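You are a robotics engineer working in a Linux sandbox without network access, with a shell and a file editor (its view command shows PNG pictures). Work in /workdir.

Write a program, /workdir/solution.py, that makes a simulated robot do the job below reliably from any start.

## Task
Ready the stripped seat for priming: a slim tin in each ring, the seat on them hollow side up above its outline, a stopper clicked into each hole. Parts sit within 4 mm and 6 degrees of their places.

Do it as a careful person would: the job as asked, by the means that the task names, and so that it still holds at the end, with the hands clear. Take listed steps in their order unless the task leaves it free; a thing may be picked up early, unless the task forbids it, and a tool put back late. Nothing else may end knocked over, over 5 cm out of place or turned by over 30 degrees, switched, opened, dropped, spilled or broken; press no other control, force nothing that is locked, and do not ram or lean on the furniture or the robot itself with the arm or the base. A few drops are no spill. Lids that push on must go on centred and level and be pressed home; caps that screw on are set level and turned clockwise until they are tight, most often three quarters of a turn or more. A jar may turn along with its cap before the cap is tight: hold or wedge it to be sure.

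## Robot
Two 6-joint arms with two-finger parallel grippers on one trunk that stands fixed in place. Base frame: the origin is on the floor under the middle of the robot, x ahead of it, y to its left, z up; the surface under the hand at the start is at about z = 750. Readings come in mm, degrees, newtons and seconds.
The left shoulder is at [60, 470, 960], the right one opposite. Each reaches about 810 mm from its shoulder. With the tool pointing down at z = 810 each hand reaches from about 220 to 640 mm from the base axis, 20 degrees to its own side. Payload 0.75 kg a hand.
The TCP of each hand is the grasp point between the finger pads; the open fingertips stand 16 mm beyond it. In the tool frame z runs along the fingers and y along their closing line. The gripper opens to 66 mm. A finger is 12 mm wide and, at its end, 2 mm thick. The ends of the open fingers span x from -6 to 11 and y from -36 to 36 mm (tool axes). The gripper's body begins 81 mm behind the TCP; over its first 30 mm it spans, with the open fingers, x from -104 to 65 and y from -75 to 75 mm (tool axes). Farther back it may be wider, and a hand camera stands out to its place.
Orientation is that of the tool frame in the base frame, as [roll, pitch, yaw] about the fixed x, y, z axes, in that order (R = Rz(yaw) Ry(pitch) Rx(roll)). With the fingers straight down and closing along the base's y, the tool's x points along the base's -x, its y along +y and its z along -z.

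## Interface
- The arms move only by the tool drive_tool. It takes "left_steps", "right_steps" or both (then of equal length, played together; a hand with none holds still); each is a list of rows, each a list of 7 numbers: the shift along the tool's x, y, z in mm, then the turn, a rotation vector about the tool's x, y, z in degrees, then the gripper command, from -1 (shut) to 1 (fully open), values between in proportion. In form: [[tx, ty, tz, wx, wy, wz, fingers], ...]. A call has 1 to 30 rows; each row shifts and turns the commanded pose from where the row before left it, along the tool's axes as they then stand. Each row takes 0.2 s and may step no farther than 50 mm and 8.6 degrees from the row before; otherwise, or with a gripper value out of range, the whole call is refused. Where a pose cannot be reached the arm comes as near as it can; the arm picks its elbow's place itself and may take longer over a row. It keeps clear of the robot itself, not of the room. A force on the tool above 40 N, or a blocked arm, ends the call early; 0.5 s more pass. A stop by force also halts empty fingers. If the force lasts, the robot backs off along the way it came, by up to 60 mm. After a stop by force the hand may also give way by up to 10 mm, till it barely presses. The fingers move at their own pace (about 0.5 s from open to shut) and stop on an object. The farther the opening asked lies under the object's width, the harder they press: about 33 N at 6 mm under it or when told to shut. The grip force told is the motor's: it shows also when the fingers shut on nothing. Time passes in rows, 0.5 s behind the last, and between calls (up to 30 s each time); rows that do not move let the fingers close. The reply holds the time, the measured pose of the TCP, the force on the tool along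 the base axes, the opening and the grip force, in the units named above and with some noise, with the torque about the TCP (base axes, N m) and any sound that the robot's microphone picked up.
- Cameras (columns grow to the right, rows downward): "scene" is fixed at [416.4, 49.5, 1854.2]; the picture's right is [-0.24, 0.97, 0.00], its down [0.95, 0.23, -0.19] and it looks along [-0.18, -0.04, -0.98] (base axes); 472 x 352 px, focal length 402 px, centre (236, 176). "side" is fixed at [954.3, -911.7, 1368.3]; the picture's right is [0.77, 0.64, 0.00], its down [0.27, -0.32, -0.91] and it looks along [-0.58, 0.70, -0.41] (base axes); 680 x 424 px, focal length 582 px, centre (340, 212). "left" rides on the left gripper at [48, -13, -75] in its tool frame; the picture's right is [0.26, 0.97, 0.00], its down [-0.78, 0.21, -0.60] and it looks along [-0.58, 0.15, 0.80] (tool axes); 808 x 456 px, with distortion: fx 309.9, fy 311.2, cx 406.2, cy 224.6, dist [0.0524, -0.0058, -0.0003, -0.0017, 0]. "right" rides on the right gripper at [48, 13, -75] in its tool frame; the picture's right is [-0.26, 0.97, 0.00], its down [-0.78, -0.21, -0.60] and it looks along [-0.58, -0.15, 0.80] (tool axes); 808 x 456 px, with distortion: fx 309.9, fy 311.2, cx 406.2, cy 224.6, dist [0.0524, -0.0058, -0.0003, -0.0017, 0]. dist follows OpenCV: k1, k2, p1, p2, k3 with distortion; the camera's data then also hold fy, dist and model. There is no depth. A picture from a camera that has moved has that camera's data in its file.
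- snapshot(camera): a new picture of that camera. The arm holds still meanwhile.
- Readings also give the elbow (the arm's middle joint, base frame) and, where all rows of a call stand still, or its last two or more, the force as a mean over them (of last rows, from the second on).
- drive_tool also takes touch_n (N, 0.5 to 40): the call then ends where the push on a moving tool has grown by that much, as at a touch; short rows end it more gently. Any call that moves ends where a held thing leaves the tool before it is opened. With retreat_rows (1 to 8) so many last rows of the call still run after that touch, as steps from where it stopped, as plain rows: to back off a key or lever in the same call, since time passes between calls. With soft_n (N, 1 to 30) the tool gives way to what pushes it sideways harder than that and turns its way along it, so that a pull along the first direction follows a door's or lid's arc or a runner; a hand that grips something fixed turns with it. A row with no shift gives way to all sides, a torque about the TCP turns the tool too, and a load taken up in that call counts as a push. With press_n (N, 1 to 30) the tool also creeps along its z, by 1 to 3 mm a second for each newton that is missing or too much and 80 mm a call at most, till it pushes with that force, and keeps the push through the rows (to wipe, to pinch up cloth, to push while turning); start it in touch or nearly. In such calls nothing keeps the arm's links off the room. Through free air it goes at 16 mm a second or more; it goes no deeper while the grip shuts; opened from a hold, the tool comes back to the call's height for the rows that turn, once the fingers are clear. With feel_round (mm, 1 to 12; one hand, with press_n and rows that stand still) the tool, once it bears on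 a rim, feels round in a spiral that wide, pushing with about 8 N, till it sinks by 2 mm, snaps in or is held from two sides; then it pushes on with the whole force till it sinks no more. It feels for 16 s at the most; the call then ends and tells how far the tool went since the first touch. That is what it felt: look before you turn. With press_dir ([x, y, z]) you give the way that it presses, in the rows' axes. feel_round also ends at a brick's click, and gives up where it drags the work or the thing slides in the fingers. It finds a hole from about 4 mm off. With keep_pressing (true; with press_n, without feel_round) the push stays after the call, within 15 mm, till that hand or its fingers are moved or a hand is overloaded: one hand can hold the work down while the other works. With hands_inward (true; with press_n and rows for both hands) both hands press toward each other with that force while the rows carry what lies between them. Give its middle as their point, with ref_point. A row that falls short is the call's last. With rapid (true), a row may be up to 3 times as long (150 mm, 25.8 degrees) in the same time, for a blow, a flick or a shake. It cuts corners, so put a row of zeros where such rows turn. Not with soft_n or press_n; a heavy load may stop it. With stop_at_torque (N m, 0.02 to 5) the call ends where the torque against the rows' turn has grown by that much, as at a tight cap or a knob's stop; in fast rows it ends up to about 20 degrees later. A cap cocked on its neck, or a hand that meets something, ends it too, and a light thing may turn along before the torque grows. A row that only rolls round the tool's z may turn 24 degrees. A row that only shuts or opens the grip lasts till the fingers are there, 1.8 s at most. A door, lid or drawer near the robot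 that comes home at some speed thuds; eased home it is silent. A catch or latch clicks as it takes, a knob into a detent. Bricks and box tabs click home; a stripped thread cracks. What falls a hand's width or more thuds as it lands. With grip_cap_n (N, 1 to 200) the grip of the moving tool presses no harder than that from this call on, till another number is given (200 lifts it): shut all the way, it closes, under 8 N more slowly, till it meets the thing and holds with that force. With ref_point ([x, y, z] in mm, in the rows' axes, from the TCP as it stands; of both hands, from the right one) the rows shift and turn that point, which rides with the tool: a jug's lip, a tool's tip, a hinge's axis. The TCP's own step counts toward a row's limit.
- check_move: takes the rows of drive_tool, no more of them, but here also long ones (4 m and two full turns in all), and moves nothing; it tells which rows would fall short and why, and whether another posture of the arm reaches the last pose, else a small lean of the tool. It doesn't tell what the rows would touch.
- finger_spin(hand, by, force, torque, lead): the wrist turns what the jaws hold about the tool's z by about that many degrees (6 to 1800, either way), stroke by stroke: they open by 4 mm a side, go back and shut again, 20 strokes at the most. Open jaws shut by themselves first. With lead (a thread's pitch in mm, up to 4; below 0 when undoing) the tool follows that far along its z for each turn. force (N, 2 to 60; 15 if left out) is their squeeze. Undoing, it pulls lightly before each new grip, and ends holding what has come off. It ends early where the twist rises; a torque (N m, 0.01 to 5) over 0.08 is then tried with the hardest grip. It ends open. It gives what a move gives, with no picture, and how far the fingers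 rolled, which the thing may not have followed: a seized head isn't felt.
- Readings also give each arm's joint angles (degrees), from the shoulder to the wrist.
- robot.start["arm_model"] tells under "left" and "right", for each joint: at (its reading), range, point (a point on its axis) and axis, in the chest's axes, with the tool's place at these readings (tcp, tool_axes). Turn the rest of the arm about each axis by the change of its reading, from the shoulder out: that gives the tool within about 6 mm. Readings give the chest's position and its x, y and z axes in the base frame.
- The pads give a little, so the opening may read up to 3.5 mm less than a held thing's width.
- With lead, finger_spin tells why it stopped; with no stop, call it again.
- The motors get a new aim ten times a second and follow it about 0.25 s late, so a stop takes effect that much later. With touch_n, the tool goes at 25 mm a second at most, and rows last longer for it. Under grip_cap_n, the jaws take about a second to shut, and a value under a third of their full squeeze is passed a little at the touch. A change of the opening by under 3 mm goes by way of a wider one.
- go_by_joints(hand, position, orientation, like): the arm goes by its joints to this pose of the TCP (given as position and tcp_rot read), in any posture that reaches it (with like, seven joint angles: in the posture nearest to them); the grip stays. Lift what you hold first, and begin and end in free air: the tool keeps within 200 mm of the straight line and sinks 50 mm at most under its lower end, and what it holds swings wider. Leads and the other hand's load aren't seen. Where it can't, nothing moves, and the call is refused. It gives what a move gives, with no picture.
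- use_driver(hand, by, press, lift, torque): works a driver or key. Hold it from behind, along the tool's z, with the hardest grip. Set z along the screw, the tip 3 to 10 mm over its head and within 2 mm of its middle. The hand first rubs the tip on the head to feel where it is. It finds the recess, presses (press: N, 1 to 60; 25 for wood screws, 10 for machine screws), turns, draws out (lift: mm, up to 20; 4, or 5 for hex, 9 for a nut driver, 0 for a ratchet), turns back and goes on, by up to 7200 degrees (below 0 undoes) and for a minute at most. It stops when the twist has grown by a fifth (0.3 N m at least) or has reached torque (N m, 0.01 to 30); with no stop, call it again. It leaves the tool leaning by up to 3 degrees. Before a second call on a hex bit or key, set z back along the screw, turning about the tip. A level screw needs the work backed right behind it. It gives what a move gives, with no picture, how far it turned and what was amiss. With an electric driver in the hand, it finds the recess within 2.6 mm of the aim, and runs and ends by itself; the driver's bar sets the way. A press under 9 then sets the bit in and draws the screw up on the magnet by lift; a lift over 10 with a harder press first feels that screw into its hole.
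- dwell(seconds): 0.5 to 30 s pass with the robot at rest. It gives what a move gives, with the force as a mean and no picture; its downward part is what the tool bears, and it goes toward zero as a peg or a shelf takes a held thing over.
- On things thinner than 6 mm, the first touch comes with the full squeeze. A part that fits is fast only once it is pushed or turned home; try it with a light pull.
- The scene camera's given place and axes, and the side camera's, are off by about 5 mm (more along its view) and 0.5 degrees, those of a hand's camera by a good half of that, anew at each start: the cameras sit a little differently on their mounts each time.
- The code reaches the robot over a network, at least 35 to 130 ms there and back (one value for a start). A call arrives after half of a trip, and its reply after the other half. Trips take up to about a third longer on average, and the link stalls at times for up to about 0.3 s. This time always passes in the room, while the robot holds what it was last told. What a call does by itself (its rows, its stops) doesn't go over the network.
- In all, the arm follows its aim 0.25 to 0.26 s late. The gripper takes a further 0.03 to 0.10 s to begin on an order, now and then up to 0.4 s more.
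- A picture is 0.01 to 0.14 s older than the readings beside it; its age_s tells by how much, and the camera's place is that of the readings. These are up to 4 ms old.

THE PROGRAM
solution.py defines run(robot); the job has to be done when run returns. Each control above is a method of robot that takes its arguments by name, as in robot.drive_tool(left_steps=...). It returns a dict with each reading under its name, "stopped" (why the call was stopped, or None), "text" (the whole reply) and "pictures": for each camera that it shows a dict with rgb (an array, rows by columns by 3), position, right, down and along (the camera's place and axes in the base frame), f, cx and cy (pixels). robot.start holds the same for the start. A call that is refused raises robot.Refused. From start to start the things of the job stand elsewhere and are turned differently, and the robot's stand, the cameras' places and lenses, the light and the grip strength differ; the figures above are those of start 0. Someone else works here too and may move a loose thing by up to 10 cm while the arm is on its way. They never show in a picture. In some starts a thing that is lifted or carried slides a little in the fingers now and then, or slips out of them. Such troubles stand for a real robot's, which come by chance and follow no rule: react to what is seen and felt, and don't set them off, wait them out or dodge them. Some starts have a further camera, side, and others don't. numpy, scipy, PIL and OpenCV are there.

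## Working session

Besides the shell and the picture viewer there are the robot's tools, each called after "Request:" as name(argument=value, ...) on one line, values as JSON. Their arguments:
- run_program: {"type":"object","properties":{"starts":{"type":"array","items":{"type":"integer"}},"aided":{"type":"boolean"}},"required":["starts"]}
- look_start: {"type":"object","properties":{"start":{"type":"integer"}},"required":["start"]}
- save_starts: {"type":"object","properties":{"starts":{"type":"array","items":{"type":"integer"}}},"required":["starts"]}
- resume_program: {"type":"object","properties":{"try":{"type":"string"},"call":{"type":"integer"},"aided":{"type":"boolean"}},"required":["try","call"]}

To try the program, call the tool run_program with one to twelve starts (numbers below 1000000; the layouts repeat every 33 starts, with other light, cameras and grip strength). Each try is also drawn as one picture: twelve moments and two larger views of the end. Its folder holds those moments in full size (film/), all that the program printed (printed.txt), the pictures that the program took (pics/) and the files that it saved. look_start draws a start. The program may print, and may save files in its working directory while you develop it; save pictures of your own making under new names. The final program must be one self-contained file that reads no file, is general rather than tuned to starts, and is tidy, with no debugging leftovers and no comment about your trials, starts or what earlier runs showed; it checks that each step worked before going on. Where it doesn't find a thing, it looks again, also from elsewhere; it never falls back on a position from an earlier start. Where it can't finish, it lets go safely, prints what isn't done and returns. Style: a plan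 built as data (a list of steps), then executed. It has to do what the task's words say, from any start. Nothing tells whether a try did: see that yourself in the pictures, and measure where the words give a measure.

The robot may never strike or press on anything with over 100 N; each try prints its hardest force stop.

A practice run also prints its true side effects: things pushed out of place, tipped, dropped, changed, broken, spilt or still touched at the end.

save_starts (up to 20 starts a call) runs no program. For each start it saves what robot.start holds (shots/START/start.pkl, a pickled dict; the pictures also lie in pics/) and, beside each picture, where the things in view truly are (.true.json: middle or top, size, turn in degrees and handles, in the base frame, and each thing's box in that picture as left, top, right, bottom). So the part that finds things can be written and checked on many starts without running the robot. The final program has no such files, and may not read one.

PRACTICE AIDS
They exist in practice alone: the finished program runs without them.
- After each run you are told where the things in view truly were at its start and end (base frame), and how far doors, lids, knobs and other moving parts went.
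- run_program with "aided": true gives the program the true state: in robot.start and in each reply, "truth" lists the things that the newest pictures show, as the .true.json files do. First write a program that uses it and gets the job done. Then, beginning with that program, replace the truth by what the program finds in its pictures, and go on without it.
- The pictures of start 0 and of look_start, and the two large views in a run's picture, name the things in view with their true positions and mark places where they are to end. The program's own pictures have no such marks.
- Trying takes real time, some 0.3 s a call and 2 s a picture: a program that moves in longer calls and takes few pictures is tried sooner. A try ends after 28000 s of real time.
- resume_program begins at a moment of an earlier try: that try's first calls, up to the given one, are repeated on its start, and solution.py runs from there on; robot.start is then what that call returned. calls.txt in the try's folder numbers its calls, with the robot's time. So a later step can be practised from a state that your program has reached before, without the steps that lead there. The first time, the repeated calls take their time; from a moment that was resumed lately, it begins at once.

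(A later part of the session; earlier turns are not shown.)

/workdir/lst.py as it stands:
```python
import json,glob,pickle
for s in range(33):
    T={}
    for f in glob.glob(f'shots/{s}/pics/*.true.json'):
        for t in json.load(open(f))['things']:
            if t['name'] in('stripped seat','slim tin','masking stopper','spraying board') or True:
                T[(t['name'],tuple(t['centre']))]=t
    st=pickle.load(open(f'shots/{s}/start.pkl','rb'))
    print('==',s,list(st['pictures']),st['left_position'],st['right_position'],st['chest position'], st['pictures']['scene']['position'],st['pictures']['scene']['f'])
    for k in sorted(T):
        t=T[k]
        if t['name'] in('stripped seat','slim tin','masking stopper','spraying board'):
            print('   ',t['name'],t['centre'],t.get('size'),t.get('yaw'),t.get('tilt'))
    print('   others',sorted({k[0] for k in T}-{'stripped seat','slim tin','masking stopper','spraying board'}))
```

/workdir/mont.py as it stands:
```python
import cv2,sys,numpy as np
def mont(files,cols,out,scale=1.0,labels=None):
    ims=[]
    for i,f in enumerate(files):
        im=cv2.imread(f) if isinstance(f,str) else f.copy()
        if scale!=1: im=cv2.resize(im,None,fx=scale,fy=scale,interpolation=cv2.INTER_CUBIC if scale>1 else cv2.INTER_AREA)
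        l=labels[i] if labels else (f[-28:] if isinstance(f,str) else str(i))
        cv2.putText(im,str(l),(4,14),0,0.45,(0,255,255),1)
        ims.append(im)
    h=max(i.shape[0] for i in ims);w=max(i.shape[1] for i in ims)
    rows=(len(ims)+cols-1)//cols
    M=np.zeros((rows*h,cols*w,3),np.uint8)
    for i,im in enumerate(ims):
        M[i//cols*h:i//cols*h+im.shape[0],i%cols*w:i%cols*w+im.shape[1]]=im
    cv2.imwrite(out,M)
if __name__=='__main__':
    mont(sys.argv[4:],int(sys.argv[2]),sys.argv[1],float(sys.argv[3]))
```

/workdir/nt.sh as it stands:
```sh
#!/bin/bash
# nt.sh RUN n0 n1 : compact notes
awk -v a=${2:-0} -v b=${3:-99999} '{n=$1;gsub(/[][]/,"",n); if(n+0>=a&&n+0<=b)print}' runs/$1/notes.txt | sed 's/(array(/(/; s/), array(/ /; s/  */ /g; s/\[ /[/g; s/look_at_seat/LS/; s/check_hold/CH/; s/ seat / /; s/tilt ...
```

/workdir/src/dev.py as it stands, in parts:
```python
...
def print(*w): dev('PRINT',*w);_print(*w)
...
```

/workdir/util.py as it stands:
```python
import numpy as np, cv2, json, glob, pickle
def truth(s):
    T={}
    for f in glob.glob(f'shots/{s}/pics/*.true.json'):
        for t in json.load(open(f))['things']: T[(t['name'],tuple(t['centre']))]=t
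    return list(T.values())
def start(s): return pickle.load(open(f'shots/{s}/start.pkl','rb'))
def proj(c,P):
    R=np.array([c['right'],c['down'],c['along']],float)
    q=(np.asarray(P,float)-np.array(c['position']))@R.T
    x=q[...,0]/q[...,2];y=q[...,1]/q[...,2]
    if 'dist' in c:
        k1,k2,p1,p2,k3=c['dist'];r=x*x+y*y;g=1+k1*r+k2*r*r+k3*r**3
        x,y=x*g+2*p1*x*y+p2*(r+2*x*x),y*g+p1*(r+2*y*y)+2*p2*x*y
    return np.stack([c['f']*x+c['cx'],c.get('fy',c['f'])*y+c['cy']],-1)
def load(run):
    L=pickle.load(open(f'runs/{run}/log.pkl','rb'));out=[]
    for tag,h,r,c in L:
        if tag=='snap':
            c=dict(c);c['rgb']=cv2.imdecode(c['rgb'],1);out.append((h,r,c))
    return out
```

```bash
cd /workdir; ./nt.sh 017_start0 | cut -c1-150 | head -120
```

```text
[0] == the board is found clock 0.00
[18] == the parts are found clock 37.70
[26] [0.1 258.7 8. ] yaw 0.0 | err [0.1 1.7 0. ] yaw 0.0
[26] tin [99.5 -120.8 34.2] tilt 3 | err [13.5 17.2 -11.8] tilt 0
[26] tin [-89.2 -224.9 40.5] tilt 1 | err [1.8 4.1 -5.5] tilt 0
[26] st [23.1 -232. 15.8] | err [0.1 1. 2.8] tilt 0
[26] st [-44.9 -485.6 4.7] tilt 1 | err [0.1 1.4 0.7] tilt 0
[26] st [-77. -471.2 4.4] tilt 1 | err [-0. 1.8 0.4] tilt 0
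[26] == no st is in the way clock 50.20
[28] inspect right st [21.8 -233.4 18.9] tilt 2 | err [-1.2 -0.4 5.9] tilt 0
[39] CH right [2.9 0.6 13.4] axis [5.2 -0.3 -99.9] w 11.70 st [20.4 -232.5 57.9] tilt 3 | err [-2.6 -1.5 3.9] tilt 1
[41] CH right [2.8 0.6 13.7] axis [7. -0.2 -99.8] w 11.70 st [14.4 -363.5 48.3] tilt 1 | err [-2.6 0.5 4.3] tilt 2
[50] inspect right st [17.4 -365.2 17.9] tilt 1 | err [-0.6 0.8 4.9] tilt 0
[50] == a tin stands in each ring clock 84.20
[54] inspect left tin [-89.7 -231.1 42. ] tilt 1 | err [1.3 -2.1 -4. ] tilt 0
[68] CH left [11.4 0.3 22.9] axis [-21.5 -0.1 -97.7] w 54.90 tin [-91.8 -223. 73.4] tilt 1 | err [1.2 -1. 22.4] tilt 0
[70] CH left [8.9 0.3 12.7] axis [-23.4 0.4 -97.2] w 54.90 tin [0.2 -29.4 97.8] tilt 1 | err [1.2 -0.4 33.8] tilt 1
[107] inspect left tin [1.1 -28.2 42.7] | err [1.1 -1.2 -3.3] tilt 0
[107] == a tin stands in each ring clock 151.80
[110] PRINT Not yet so that a tin stands in each ring: a tin is not where it was.
[110] == the parts are found clock 164.00
[118] PRINT Not yet so that the parts are found: a tin is not in sight.
[118] == the parts are found clock 179.10
[129] [-0.4 259.2 8. ] yaw 0.0 | err [-0.4 1.2 0. ] yaw 0.0
[129] tin [100.9 -128.4 41. ] tilt 5 | err [15.9 8.6 -5. ] tilt 0
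[129] tin [4. -37.9 41.4] tilt 2 | err [4. -10.9 -4.6] tilt 0
[129] st [17.5 -363.9 13.6] tilt 1 | err [0.5 1.1 0.6] tilt 0
[129] st [-45. -485.7 4.5] tilt 1 | err [0. 1.3 0.5] tilt 0
[129] st [36.7 -365.9 1.5] tilt 90 | err [19.7 -0.9 -11.5] tilt 0
[129] == no st is in the way clock 210.70
[132] PRINT Not yet so that no st is in the way: a st is not where it was.
[132] == the parts are found clock 237.70
[146] inspect right tin [2.4 -23.3 41.5] tilt 2 | err [2.4 3.7 -4.5] tilt 0
[146] [-0.4 259.3 8. ] yaw -0.0 | err [-0.4 1.3 0. ] yaw 0.0
[146] tin [2.4 -23.3 41.5] tilt 2 | err [2.4 3.7 -4.5] tilt 0
[146] tin [92.1 -134.6 40.9] tilt 3 | err [7.1 2.4 -5.1] tilt 0
[146] st [17.4 -363.9 13.7] tilt 1 | err [0.4 1.1 0.7] tilt 0
[146] st [-45. -485.7 4.6] tilt 1 | err [0. 1.3 0.6] tilt 0
[146] st [-77. -471.1 4.6] tilt 1 | err [0. 1.9 0.6] tilt 0
[146] == a tin stands in each ring clock 283.50
[149] inspect left tin [1. -28.3 42.9] | err [1. -1.3 -3.1] tilt 0
[161] CH left [2.3 0.4 23.5] axis [1.3 -1.2 -100. ] w 55.00 tin [0.9 -27.2 82. ] | err [0.9 -1.2 -2. ] tilt 0
[163] CH left [2.2 0.4 23.5] axis [1.1 -1.2 -100. ] w 55.00 tin [-0. -25.5 78.6] | err [1. -1.5 -2.4] tilt 0
[170] inspect left tin [-0.3 -27.4 42.8] tilt 1 | err [1.7 -1.4 -3.2] tilt 0
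[170] == a tin stands in each ring clock 319.20
[173] inspect right tin [86.9 -135.5 42.4] tilt 1 | err [1.9 1.5 -3.6] tilt 0
[185] CH right [6.6 -0.1 22.6] axis [-22.5 -0.5 -97.4] w 54.80 tin [84.4 -137.3 76.3] tilt 1 | err [0.4 0.7 -2.7] tilt 1
[187] CH right [6.7 -0.1 22.5] axis [-22.8 -0.7 -97.4] w 54.80 tin [4.2 -160.9 86.1] tilt 1 | err [1.2 0.1 -1.9] tilt 0
[194] inspect right tin [0.7 -162.3 42.3] tilt 1 | err [1.7 1.7 -3.7] tilt 0
[194] == the lies within reach of both hands clock 354.50
[197] LS left [0.4 257.2 7.8] yaw -0.1 | err [0.4 -0.8 -0.2] yaw 0.0 ([33, 162] [100., 64.]))
[200] LS left [0.1 257.6 8. ] yaw -0.1 | err [0.1 -0.4 -0. ] yaw 0.0 ([30, 66] [100., 93.]))
[212] == the lies within reach of both hands clock 399.50
[214] LS left [-49.9 97.9 7.9] yaw -25.4 | err [0.1 -1.1 -0.1] yaw -26.0 ([68, 183] [93., 75.]))
[214] == the lies on the tins clock 403.00
[218] LS right [-50.1 97.6 7.9] yaw -25.8 | err [-0.1 -1.4 -0.1] yaw -26.0 ([21, 151] [78., 63.]))
[222] LS left [-50.4 97.6 7.8] yaw -25.1 | err [-0.4 -1.4 -0.2] yaw -26.0 ([82, 144] [94., 62.]))
[222] measure_seat [-50.2 97.6 7.9] yaw -25.4 | err [-0.2 -1.4 -0.1] yaw -26.0
[228] LS left [-49.3 98.3 7.9] yaw -26.0 | err [0.7 -0.7 -0.1] yaw -26.0 ([0, 52] [0., 81.]))
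[235] LS right [-50.1 97.9 7.9] yaw -25.9 | err [-0.1 -1.1 -0.1] yaw -26.0 ([51, 121] [96., 88.]))
[242] lifted left [2.8 -0.6 -0.7 -0.4 -0.8 1. ] 0.60 4.20
[243] lifted right [-0.8 1.4 2.3 2. -0.3 0.2] 0.47 3.20
[254] LS right [-0.8 -84.6 99.9] yaw 0.1 | err [1.2 0.4 -0.1] yaw 0.0 ([2, 148] [100., 68.]))
[257] LS left [-1. -85.2 99.9] yaw 0.1 | err [1. -0.2 -0.1] yaw 0.0 ([24, 117] [89., 56.]))
[257] measure_seat [-0.9 -84.9 99.9] yaw 0.1 | err [1.1 0.1 -0.1] yaw 0.0
[257] == a st is clicked into the far rear hole clock 497.40
[260] inspect right st [17.2 -364.4 17.5] tilt 2 | err [0.2 0.6 4.5] tilt 0
[271] CH right [5.4 0.2 11.3] axis [-57.2 -0.5 -82. ] w 11.90 st [14.8 -365.9 56.1] tilt 7 | err [-1.2 -1.9 0.1] tilt 1
[273] LS right [-1.2 -84.2 99.9] yaw 0.4 | err [0.8 0.8 -0.1] yaw 0.0 ([0, 79] [0., 64.]))
[277] LS left [-0.9 -81. 100. ] yaw 0.4 | err [1.1 4. 0. ] yaw 0.0 ([0, 80] [0., 47.]))
[285] LS right [-1.8 -83.8 100. ] yaw -0.0 | err [0.2 1.2 -0. ] yaw 0.0 ([0, 55] [0., 67.]))
[285] CH right [9.9 0.8 14. ] axis [-52.4 -0.6 -85.2] w 11.20 st [53.8 -23.9 139.8] tilt 3 | err [-2.2 -3.9 3.8] tilt 5
[290] LS right [-2.2 -83. 98.8] tilt 2 yaw -0.5 | err [-1.2 2. -1.2] yaw 0.0 None
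[290] CH right [10. 0.7 14.6] axis [-55. 0.3 -83.5] w 11.20 st [57.2 -20.8 115.9] tilt 2 | err [-1.8 -2.8 3.9] tilt 8
[299] push 1 [0.3 0.3 7.5] [0.2 1. 7.8] 
[301] LS right [-1.4 -82.8 99. ] tilt 2 yaw 0.1 | err [-0.4 2.2 -1. ] yaw 1.0 None
[301] CH right [9.8 0.7 15. ] axis [-55.5 0.6 -83.2] w 11.20 st [56.5 -20.5 115.5] | err [-1.5 -2.5 3.5] tilt 7
[310] click_a_st/push_in/slide STOP None HEARD snap
[310] push 2 [-0.1 -0.6 5. ] [1. 2.3 3.1] snap
[315] LS right [1.2 -86.3 100. ] yaw 2.2 | err [-4.8 -1.3 0. ] yaw 6.0 ([0, 39] [0., 53.]))
[315] == a st is clicked into the near rear hole clock 582.70
[318] inspect right st [-45. -487. 8.1] tilt 1 | err [0. -0. 4.1] tilt 0
[332] CH right [1.1 0.4 11.4] axis [64.3 0.5 -76.6] w 11.50 st [-44.2 -485.4 49.1] tilt 2 | err [1.8 1.6 3.1] tilt 0
[334] LS right [5.8 -85.8 100. ] yaw 4.9 | err [-0.2 -0.8 -0. ] yaw 6.0 ([4, 93] [100., 71.]))
[338] LS left [6.4 -86.5 99.9] yaw 5.8 | err [0.4 -1.5 -0.1] yaw 6.0 ([19, 55] [66., 68.]))
[344] LS right [6.9 -85.4 100. ] yaw 5.8 | err [-0.1 -0.4 -0. ] yaw 6.0 ([1, 43] [100., 86.]))
[344] CH right [-5.8 0.7 19.5] axis [62.4 0.9 -78.1] w 10.90 st [-62.3 -24.9 131.2] tilt 2 | err [-0.3 -1.9 3.2] tilt 2
[346] LS right [7.1 -85. 100. ] yaw 5.8 | err [0.1 0. -0. ] yaw 6.0 ([1, 35] [100., 78.]))
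[346] CH right [-6. 0.7 19.7] axis [63.4 1.1 -77.4] w 10.90 st [-57.6 -29.9 117.1] tilt 1 | err [0.4 -1.9 4.1] tilt 1
[349] click_a_st/push_in/slide STOP None HEARD snap
[349] push 1 [-0.2 0.5 7.4] [0.8 0.1 4.3] snap
[354] LS right [8.4 -85.3 100. ] yaw 5.9 | err [1.4 -0.3 -0. ] yaw 5.0 ([21, 55] [100., 71.]))
[354] == a st is clicked into the nose hole clock 654.50
[357] inspect right st [-77. -473.3 7.2] tilt 1 | err [-0. -0.3 3.2] tilt 0
[368] CH right [2.6 0.5 12.5] axis [3.3 -0.4 -99.9] w 11.60 st [-75.5 -470.5 51.2] tilt 4 | err [-1.5 -0.5 2.2] tilt 1
[370] LS right [6.8 -85.6 99.9] yaw 5.3 | err [-0.2 -0.6 -0.1] yaw 5.0 ([18, 102] [86., 65.]))
[374] LS left [7.7 -86. 99.9] yaw 5.4 | err [0.7 -1. -0.1] yaw 5.0 ([22, 39] [79., 51.]))
[380] LS right [8.2 -85.8 100. ] yaw 4.8 | err [1.2 -0.8 -0. ] yaw 5.0 ([34, 85] [97., 80.]))
[380] CH right [2.8 0.8 12.8] axis [1. -1. -100.] w 11.50 st [21.4 -207.8 143.2] tilt 2 | err [-1.6 -1.8 6.2] tilt 4
[385] LS right [8.3 -85.5 100. ] yaw 5.2 | err [0.3 -0.5 -0. ] yaw 5.0 ([39, 35] [93., 53.]))
[385] CH right [2.9 0.8 13.2] axis [2.3 -0.9 -100. ] w 11.50 st [18.2 -206.6 117.8] tilt 1 | err [-1.8 -1.6 3.8] tilt 2
[394] push 1 [0.9 0.5 8.6] [2.9 2.2 7.1] 
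[396] LS right [8.4 -85.2 100. ] yaw 5.2 | err [0.4 -0.2 -0. ] yaw 5.0 ([37, 43] [97., 66.]))
[396] CH right [3.7 0.7 12.3] axis [-2.9 -1.1 -100. ] w 11.80 st [20. -205.9 116.8] tilt 3 | err [-2. -1.9 4.8] tilt 9
[405] click_a_st/push_in/slide STOP None HEARD snap
[405] push 2 [1.1 0.5 7.9] [2.7 0.2 4.5] snap
[410] LS right [9.1 -84.6 100. ] yaw 6.7 | err [0.1 0.4 -0. ] yaw 6.0 ([33, 62] [94., 65.]))
[410] == the lies above its outline clock 731.00
[413] LS right [9.4 -85.3 100. ] yaw 6.6 | err [0.4 -0.3 -0. ] yaw 6.0 ([0, 92] [0., 71.]))
[416] LS left [12.8 -88.6 100.1] yaw 6.4 | err [3.8 -3.6 0.1] yaw 6.0 ([23, 77] [88., 57.]))
[416] measure_seat [11.1 -87. 100. ] yaw 6.5 | err [2.1 -2. 0. ] yaw 6.0
[416] == the lies above its outline clock 748.00
[419] LS right [9.7 -84.7 100. ] yaw 6.5 | err [0.7 0.3 -0. ] yaw 6.0 ([0, 92] [0., 71.]))
[422] LS left [13.5 -88.2 100.1] yaw 6.4 | err [4.5 -3.2 0.1] yaw 6.0 ([21, 76] [84., 57.]))
[422] measure_seat [11.6 -86.5 100. ] yaw 6.5 | err [2.6 -1.5 0. ] yaw 6.0
[427] LS left [11.3 -84.9 99.7] tilt 1 yaw 7.6 | err [2.3 0.1 -0.3] yaw 6.0 None
[432] LS right [9.7 -85.5 100. ] yaw 6.5 | err [0.7 -0.5 -0. ] yaw 6.0 ([37, 90] [100., 80.]))
[448] LS right [0.1 -86. 100. ] yaw -0.7 | err [0.1 -1. -0. ] yaw -1.0 ([3, 82] [100., 62.]))
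[451] LS left [3.3 -88.1 100.1] yaw -0.6 | err [3.3 -3.1 0.1] yaw -1.0 ([24, 68] [89., 54.]))
[451] measure_seat [1.7 -87. 100. ] yaw -0.6 | err [1.7 -2. 0. ] yaw -1.0
```

```bash
cd /workdir; cat > x.py <<'E'
import pickle,cv2
from mont import mont
L=pickle.load(open('runs/014_start3/log.pkl','rb'))
S=[e for e in L if e[0]=='snap' and e[1] in('left','right')]
print(len(S))
ims=[cv2.imdecode(e[3]['rgb'],1)[...,::-1].copy() for e in (S[0],S[-6],S[-2],S[-1])]
mont(ims,2,'v/a.png',0.9)
E
python x.py
```

```text
37
```

View /workdir/v/a.png

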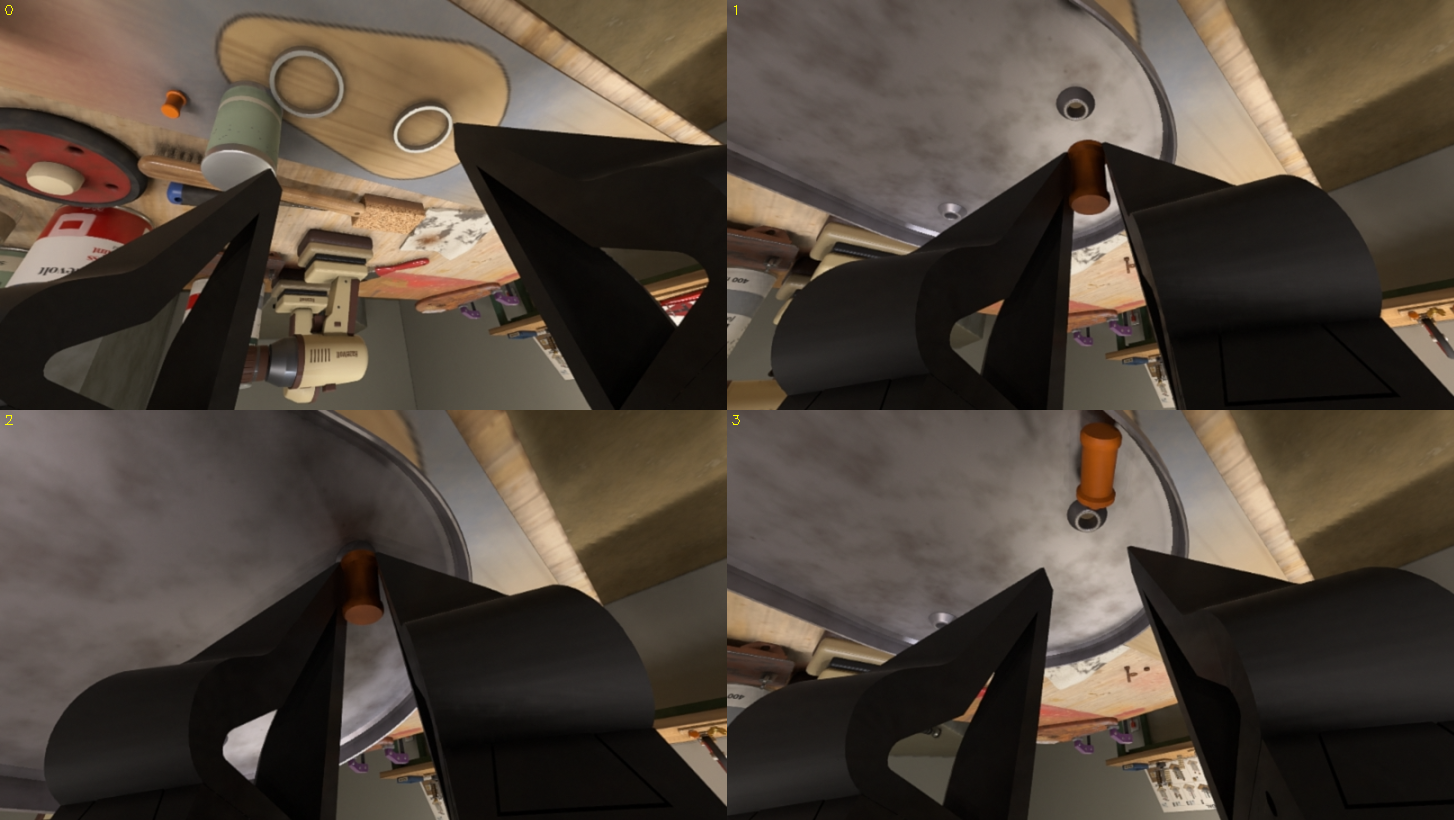

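```bash
cd /workdir; grep -l feel_round runs/*/solution.py; for r in 014 015 016; do echo == $r; grep -n -i "feel\|press_n" runs/${r}_start3/solution.py | cut -c1-220; cat runs/${r}_start3/printed.txt | tail -12 | cut -c1-260; done; cat sh.py again.py | head -50
```

```text
runs/015_start3/solution.py
== 014
down tip [ 3.02 -2.2  -2.52] true [ 3.12 -2.52 -0.7 ] 1 seat tilt 0 [  -2.65 -205.09  121.35] F [-0.8, -1.2, 5.4] w 11.8 
push 3 tip [ 3.58 -1.72 -2.79] true [ 3.12 -1.52 -0.7 ] 1 seat tilt 0 [  -2.08 -204.81  121.1 ] F [-2.7, -3.1, 15.7] w 11.8 
push 6 tip [ 3.78 -1.74 -3.5 ] true [ 3.12 -1.52 -1.7 ] 1 seat tilt 1 [  -1.97 -204.85  120.39] F [2.6, 0.7, 27.9] w 11.9 
push 10 tip [ 0.7  -6.06 -6.49] true [ 0.12 -6.52 -2.7 ] 4 seat tilt 4 [  -4.79 -208.77  117.37] F [4.0, 0.1, 31.2] w 12.3 
let go tip [ 2.47 -4.9  28.13] true [-0.88 -0.52 -3.7 ] 0 seat tilt 0 [  -3.14 -207.52  151.99] F [-1.5, -0.4, -4.9] w 30.1 
seat [ -1. -84. 100.] -3.0 0
shut [  59.94 -266.83   20.85] F [1.4, -2.5, 11.7] w 12.1 
above tip [ 0.47 -0.8   5.79] true [-0.09 -1.7   5.3 ] 2 seat tilt 0 [-61.46 -21.4  126.34] F [-1.4, -2.7, -3.8] w 12.0 
down tip [ 0.63 -0.33 -0.73] true [-0.09 -1.7  -0.7 ] 1 seat tilt 0 [-61.49 -21.03 119.81] F [-1.2, -1.8, 4.9] w 12.0 
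push 3 tip [ -2.18  -2.15 -15.06] true [ -3.09  -2.7  -15.7 ] 3 seat tilt 23 [-63.84 -22.5  105.5 ] F [-5.9, -7.2, 1.5] w 12.0 
let go tip [-0.21  0.94 23.05] true [-19.09  -9.7  -11.7 ] 92 seat tilt 0 [-62.07 -19.62 143.61] F [-0.9, -2.1, -4.2] w 30.4 
seat [-11. -85. 100.] -6.0 0
== 015
1150:    body.drive({a:[]},5,press_n=20,feel_round=4,press_dir=[float(v) for v in a.tool[:3,:3].T@-Z]);print(body.readings['text']);st('felt');seat_tell(rb,b,'seat')
right_width: 12.2
right_finger_force: 26.6
right_joint angles: [45.0, 26.5, 0.0, 88.6, -2.9, 54.3, 4.8]
right_elbow: [190.2, -336.9, 1199.6]
right joints allow a turn about the tool's z of: [170.0, -180.0]
the right tool went since the first touch: [-1.9, 9.1, 0.0]
chest position: [-0.3, -0.1, 959.8]
chest axes: [[1.0, 0.0, 0.0002], [0.0, 1.0, 0.0], [-0.0002, 0.0, 1.0]]
felt tip [-0.83 10.51 -4.03] true [ 0.12  6.48 -0.7 ] 0 seat tilt 0 [  -4.45 -195.    117.38] F [-9.9, -5.9, 9.5] w 12.2  the right tool went since the first touch: [-1.9, 9.1, 0.0]
seat [  2. -74. 100.] -4.0 0
let go tip [ 2.01  8.53 16.04] true [-0.88  8.48 -3.7 ] 0 seat tilt 0 [  -1.21 -196.52  137.42] F [-1.8, 0.0, -4.0] w 30.4 
seat [  2. -74. 100.] -4.0 0
== 016
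above mean [-6.81, -7.01, -1.45] true [-4.52 -0.8  -4.7 ] 0 seat tilt 0 [  -6.37 -192.67  135.91] F [5.6, 5.5, 0.1] w 0.2 
touch mean [0.29, -1.85, 21.66] true [-3.52 -0.8  -4.7 ] 0 seat tilt 0 [  -6.07 -193.19  134.3 ] F [0.3, -2.4, 21.8] w 0.2 
push 3 mean [-8.73, -11.21, 13.8] true [-1.52  1.2  -4.7 ] 0 seat tilt 0 [  -4.46 -191.4   134.68] F [-8.0, -10.4, 13.1] w 0.2 
push 6 mean [-0.17, -2.05, 22.64] true [-1.52  1.2  -4.7 ] 0 seat tilt 0 [  -4.46 -191.31  134.48] F [0.5, -1.5, 21.9] w 0.2 
push 9 mean [1.21, -1.29, 25.53] true [-1.52  1.2  -4.7 ] 0 seat tilt 0 [  -4.46 -191.11  134.38] F [1.4, -1.1, 26.1] w 0.2 
push 12 mean [-0.41, -3.12, 27.62] true [-1.52  2.2  -4.7 ] 0 seat tilt 0 [  -4.06 -191.02  134.37] F [-0.5, -3.0, 26.9] w 0.2 
push 16 mean [3.59, 1.53, 31.56] true [-1.52  2.2  -4.7 ] 0 seat tilt 0 [  -4.15 -191.02  134.28] F [4.1, 2.3, 32.3] w 0.2 
push 20 mean [-0.63, -2.5, 31.6] true [-1.52  2.2  -4.7 ] 0 seat tilt 0 [  -4.05 -190.82  134.28] F [-0.3, -3.2, 31.0] w 0.2 
push 25 mean [1.3, -1.3, 36.09] true [-1.52  2.2  -4.7 ] 1 seat tilt 0 [  -4.25 -190.82  134.18] F [0.0, -3.0, 34.5] w 0.2 
push 30 mean [1.94, -1.0, 38.78] true [-2.52  2.2  -4.7 ] 1 seat tilt 1 [  -4.35 -190.72  134.08] F [2.1, -1.2, 38.9] w 0.2 
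let go mean [1.94, -1.0, 38.78] true [-2.52  2.2  -4.7 ] 0 seat tilt 0 [  -7.22 -190.35  152.41] F [-0.5, -1.3, -3.6] w 0.2 
seat [  1. -72. 100.] -5.0 0
import sys
from util import *; from mont import mont
run=sys.argv[1];P=load(run)
if len(sys.argv)==2:
    for i,(h,r,c) in enumerate(P): print(i,h,r['tag'],r['n'],end=' | ')
else:
    idx=eval(sys.argv[2]);sc=float(sys.argv[3]) if len(sys.argv)>3 else 0.7;cols=int(sys.argv[4]) if len(sys.argv)>4 else 2
    mont([np.ascontiguousarray(P[i][2]['rgb'][...,::-1]) for i in idx],cols,'v/a.png',sc,[f"{i} {P[i][0]} {P[i][1]['tag']}" for i in idx])
"""again.py RUN [file]: replays a logged run offline against a program (as long as it makes the same calls)."""
import sys,pickle,json,glob,cv2,numpy as np,runpy,os
class End(BaseException): pass
class Again:
    class Refused(Exception): pass
    def __init__(s,run,stop=10**9):
        s.L=pickle.load(open(f'/workdir/runs/{run}/log.pkl','rb'));s.start=dict(s.L[0][2]);s.start['pictures']={};s.i=0;s.stop=stop
        for f in glob.glob(f'/workdir/runs/{run}/pics/000_*.png'):
            c=json.load(open(f[:-4]+'.json'));c['rgb']=cv2.imread(f)[...,::-1].copy();s.start['pictures'][f.split('000_')[-1][:-4]]=c
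    def __getattr__(s,name):
        def f(**kw):
            s.i+=1;e=s.L[s.i]
            if e[0]=='extra' or s.i>s.stop or (e[0]!=name and not(e[0]=='snap' and name=='snapshot' and e[1]==kw['camera'])):raise End(f'diverged at {s.i}: {name} vs {e[0]}')
            if e[0]=='snap':
                c=dict(e[3]);c['rgb']=cv2.imdecode(c['rgb'],1);return {'pictures':{e[1]:c},'truth':e[2].get('truth')}
            return {**e[2],'pictures':{}}
        return f
def load_program(path):
    g={'__name__':'prog'};exec(compile(open(path).read(),path,'exec'),g);g['save']=lambda *a:None;return g
```

```bash
cd /workdir; cat t7.py; python lst.py 2>/dev/null | cut -c1-200 | head -40
```

```text
import fake,lib,traceback
from rp import *
old=lib.route
def route(arm,goal,room,other):
    r=old(arm,goal,room,other)
    if r is None:
        print([f.name for f in traceback.extract_stack()][-6:])
        for q in(arm.q,goal):
            b=bulk(arm,q);c=[room.clearance(x[None]) for x in b];k=int(np.argmin(c))
            print(np.degrees(q),arm.place(q)[:3,3],min(c),b[k],apart(b,other),len(ways_out(arm,q)))
    return r
lib.route=route;fake.sim(29)
== 0 ['scene', 'right', 'left', 'side'] [319.4, 154.4, 1031.8] [277.1, -85.1, 1059.4] [0.3, 0.0, 960.1] [ 416.4   49.5 1854.2] 402.3
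    masking stopper [295.0, -353.0, 763.0] [14.0, 14.0, 26.0] -82.0 0
    masking stopper [327.0, -367.0, 763.0] [14.0, 14.0, 26.0] 31.0 0
    masking stopper [395.0, -113.0, 772.0] [14.0, 14.0, 26.0] 161.0 0
    slim tin [281.0, -109.0, 805.0] [56.0, 56.0, 92.0] -52.0 0
    slim tin [458.0, -18.0, 805.0] [56.0, 56.0, 92.0] 84.0 0
    spraying board [372.0, 120.0, 759.0] [840.0, 220.0, 19.0] -90.0 0
    stripped seat [372.0, 377.0, 767.0] [308.0, 189.0, 16.0] -90.0 0
   others ['cordless drill', 'cordless drill gear slider', 'cordless drill reversing slider', 'cordless drill trigger', 'cordless drill wire brush', 'cotton rag', 'flat screwdriver', 'sanding block', 
== 1 ['scene', 'right', 'left', 'side'] [371.1, 243.3, 1022.6] [340.9, -95.1, 1035.3] [-0.1, 0.0, 960.0] [ 356.   -28.4 1807.9] 343.8
    masking stopper [392.0, 30.0, 772.0] [14.0, 14.0, 26.0] -142.0 0
    masking stopper [396.0, -40.0, 772.0] [14.0, 14.0, 26.0] -108.0 0
    masking stopper [578.0, 5.0, 772.0] [14.0, 14.0, 26.0] -95.0 0
    slim tin [486.0, -263.0, 805.0] [56.0, 56.0, 92.0] -127.0 0
    slim tin [539.0, -132.0, 805.0] [56.0, 56.0, 92.0] -140.0 0
    spraying board [472.0, 70.0, 759.0] [840.0, 220.0, 19.0] -90.0 0
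    stripped seat [442.0, 309.0, 767.0] [308.0, 189.0, 16.0] -106.0 0
   others ['cordless drill wire brush', 'cotton rag', 'flat screwdriver', 'rusty bolt', 'rusty nut', 'rusty washer', 'sanding block', 'wire brush']
== 2 ['scene', 'right', 'left', 'side'] [337.0, 108.5, 998.1] [317.6, -157.2, 1060.1] [-0.1, -0.2, 960.0] [ 601.4 -186.2 1815.5] 432.3
    masking stopper [302.0, -245.0, 763.0] [14.0, 14.0, 26.0] -43.0 0
    masking stopper [446.0, -72.0, 772.0] [14.0, 14.0, 26.0] 53.0 0
    masking stopper [473.0, -151.0, 772.0] [14.0, 14.0, 26.0] -167.0 0
    slim tin [338.0, 15.0, 805.0] [56.0, 56.0, 92.0] 46.0 0
    slim tin [464.0, -427.0, 800.0] [56.0, 56.0, 92.0] 30.0 12
    spraying board [422.0, 20.0, 759.0] [840.0, 220.0, 19.0] -90.0 0
    stripped seat [422.0, 277.0, 767.0] [308.0, 189.0, 16.0] -90.0 0
   others ['cordless drill', 'cordless drill gear slider', 'cordless drill reversing slider', 'cordless drill trigger', 'cordless drill wire brush', 'cotton rag', 'flat screwdriver', 'sanding block', 
== 3 ['scene', 'right', 'left', 'side'] [318.5, 154.8, 1064.5] [311.9, -168.3, 1088.4] [-0.1, -0.1, 959.8] [ 402.3  174.5 2188.5] 483.6
    masking stopper [304.0, -64.0, 763.0] [14.0, 14.0, 26.0] -131.0 0
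    masking stopper [347.0, -382.0, 763.0] [14.0, 14.0, 26.0] 57.0 0
    masking stopper [483.0, -197.0, 772.0] [14.0, 14.0, 26.0] 118.0 0
    slim tin [416.0, -329.0, 805.0] [56.0, 56.0, 92.0] -136.0 0
    slim tin [468.0, -134.0, 805.0] [56.0, 56.0, 92.0] -117.0 0
    spraying board [422.0, 70.0, 759.0] [840.0, 220.0, 19.0] -90.0 0
    stripped seat [422.0, 327.0, 767.0] [308.0, 189.0, 16.0] -90.0 0
   others ['cordless drill gear slider', 'cordless drill wire brush', 'cotton rag', 'sanding block', 'wire brush']
== 4 ['scene', 'right', 'left', 'side'] [343.3, 88.2, 1021.3] [361.8, -209.2, 1059.4] [-0.1, -0.0, 960.1] [ 454.8  -69.9 1823.4] 438.6
    masking stopper [415.0, -233.0, 772.0] [14.0, 14.0, 26.0] -23.0 0
    masking stopper [416.0, -143.0, 772.0] [14.0, 14.0, 26.0] 72.0 0
    masking stopper [488.0, -148.0, 772.0] [14.0, 14.0, 26.0] -123.0 0
```

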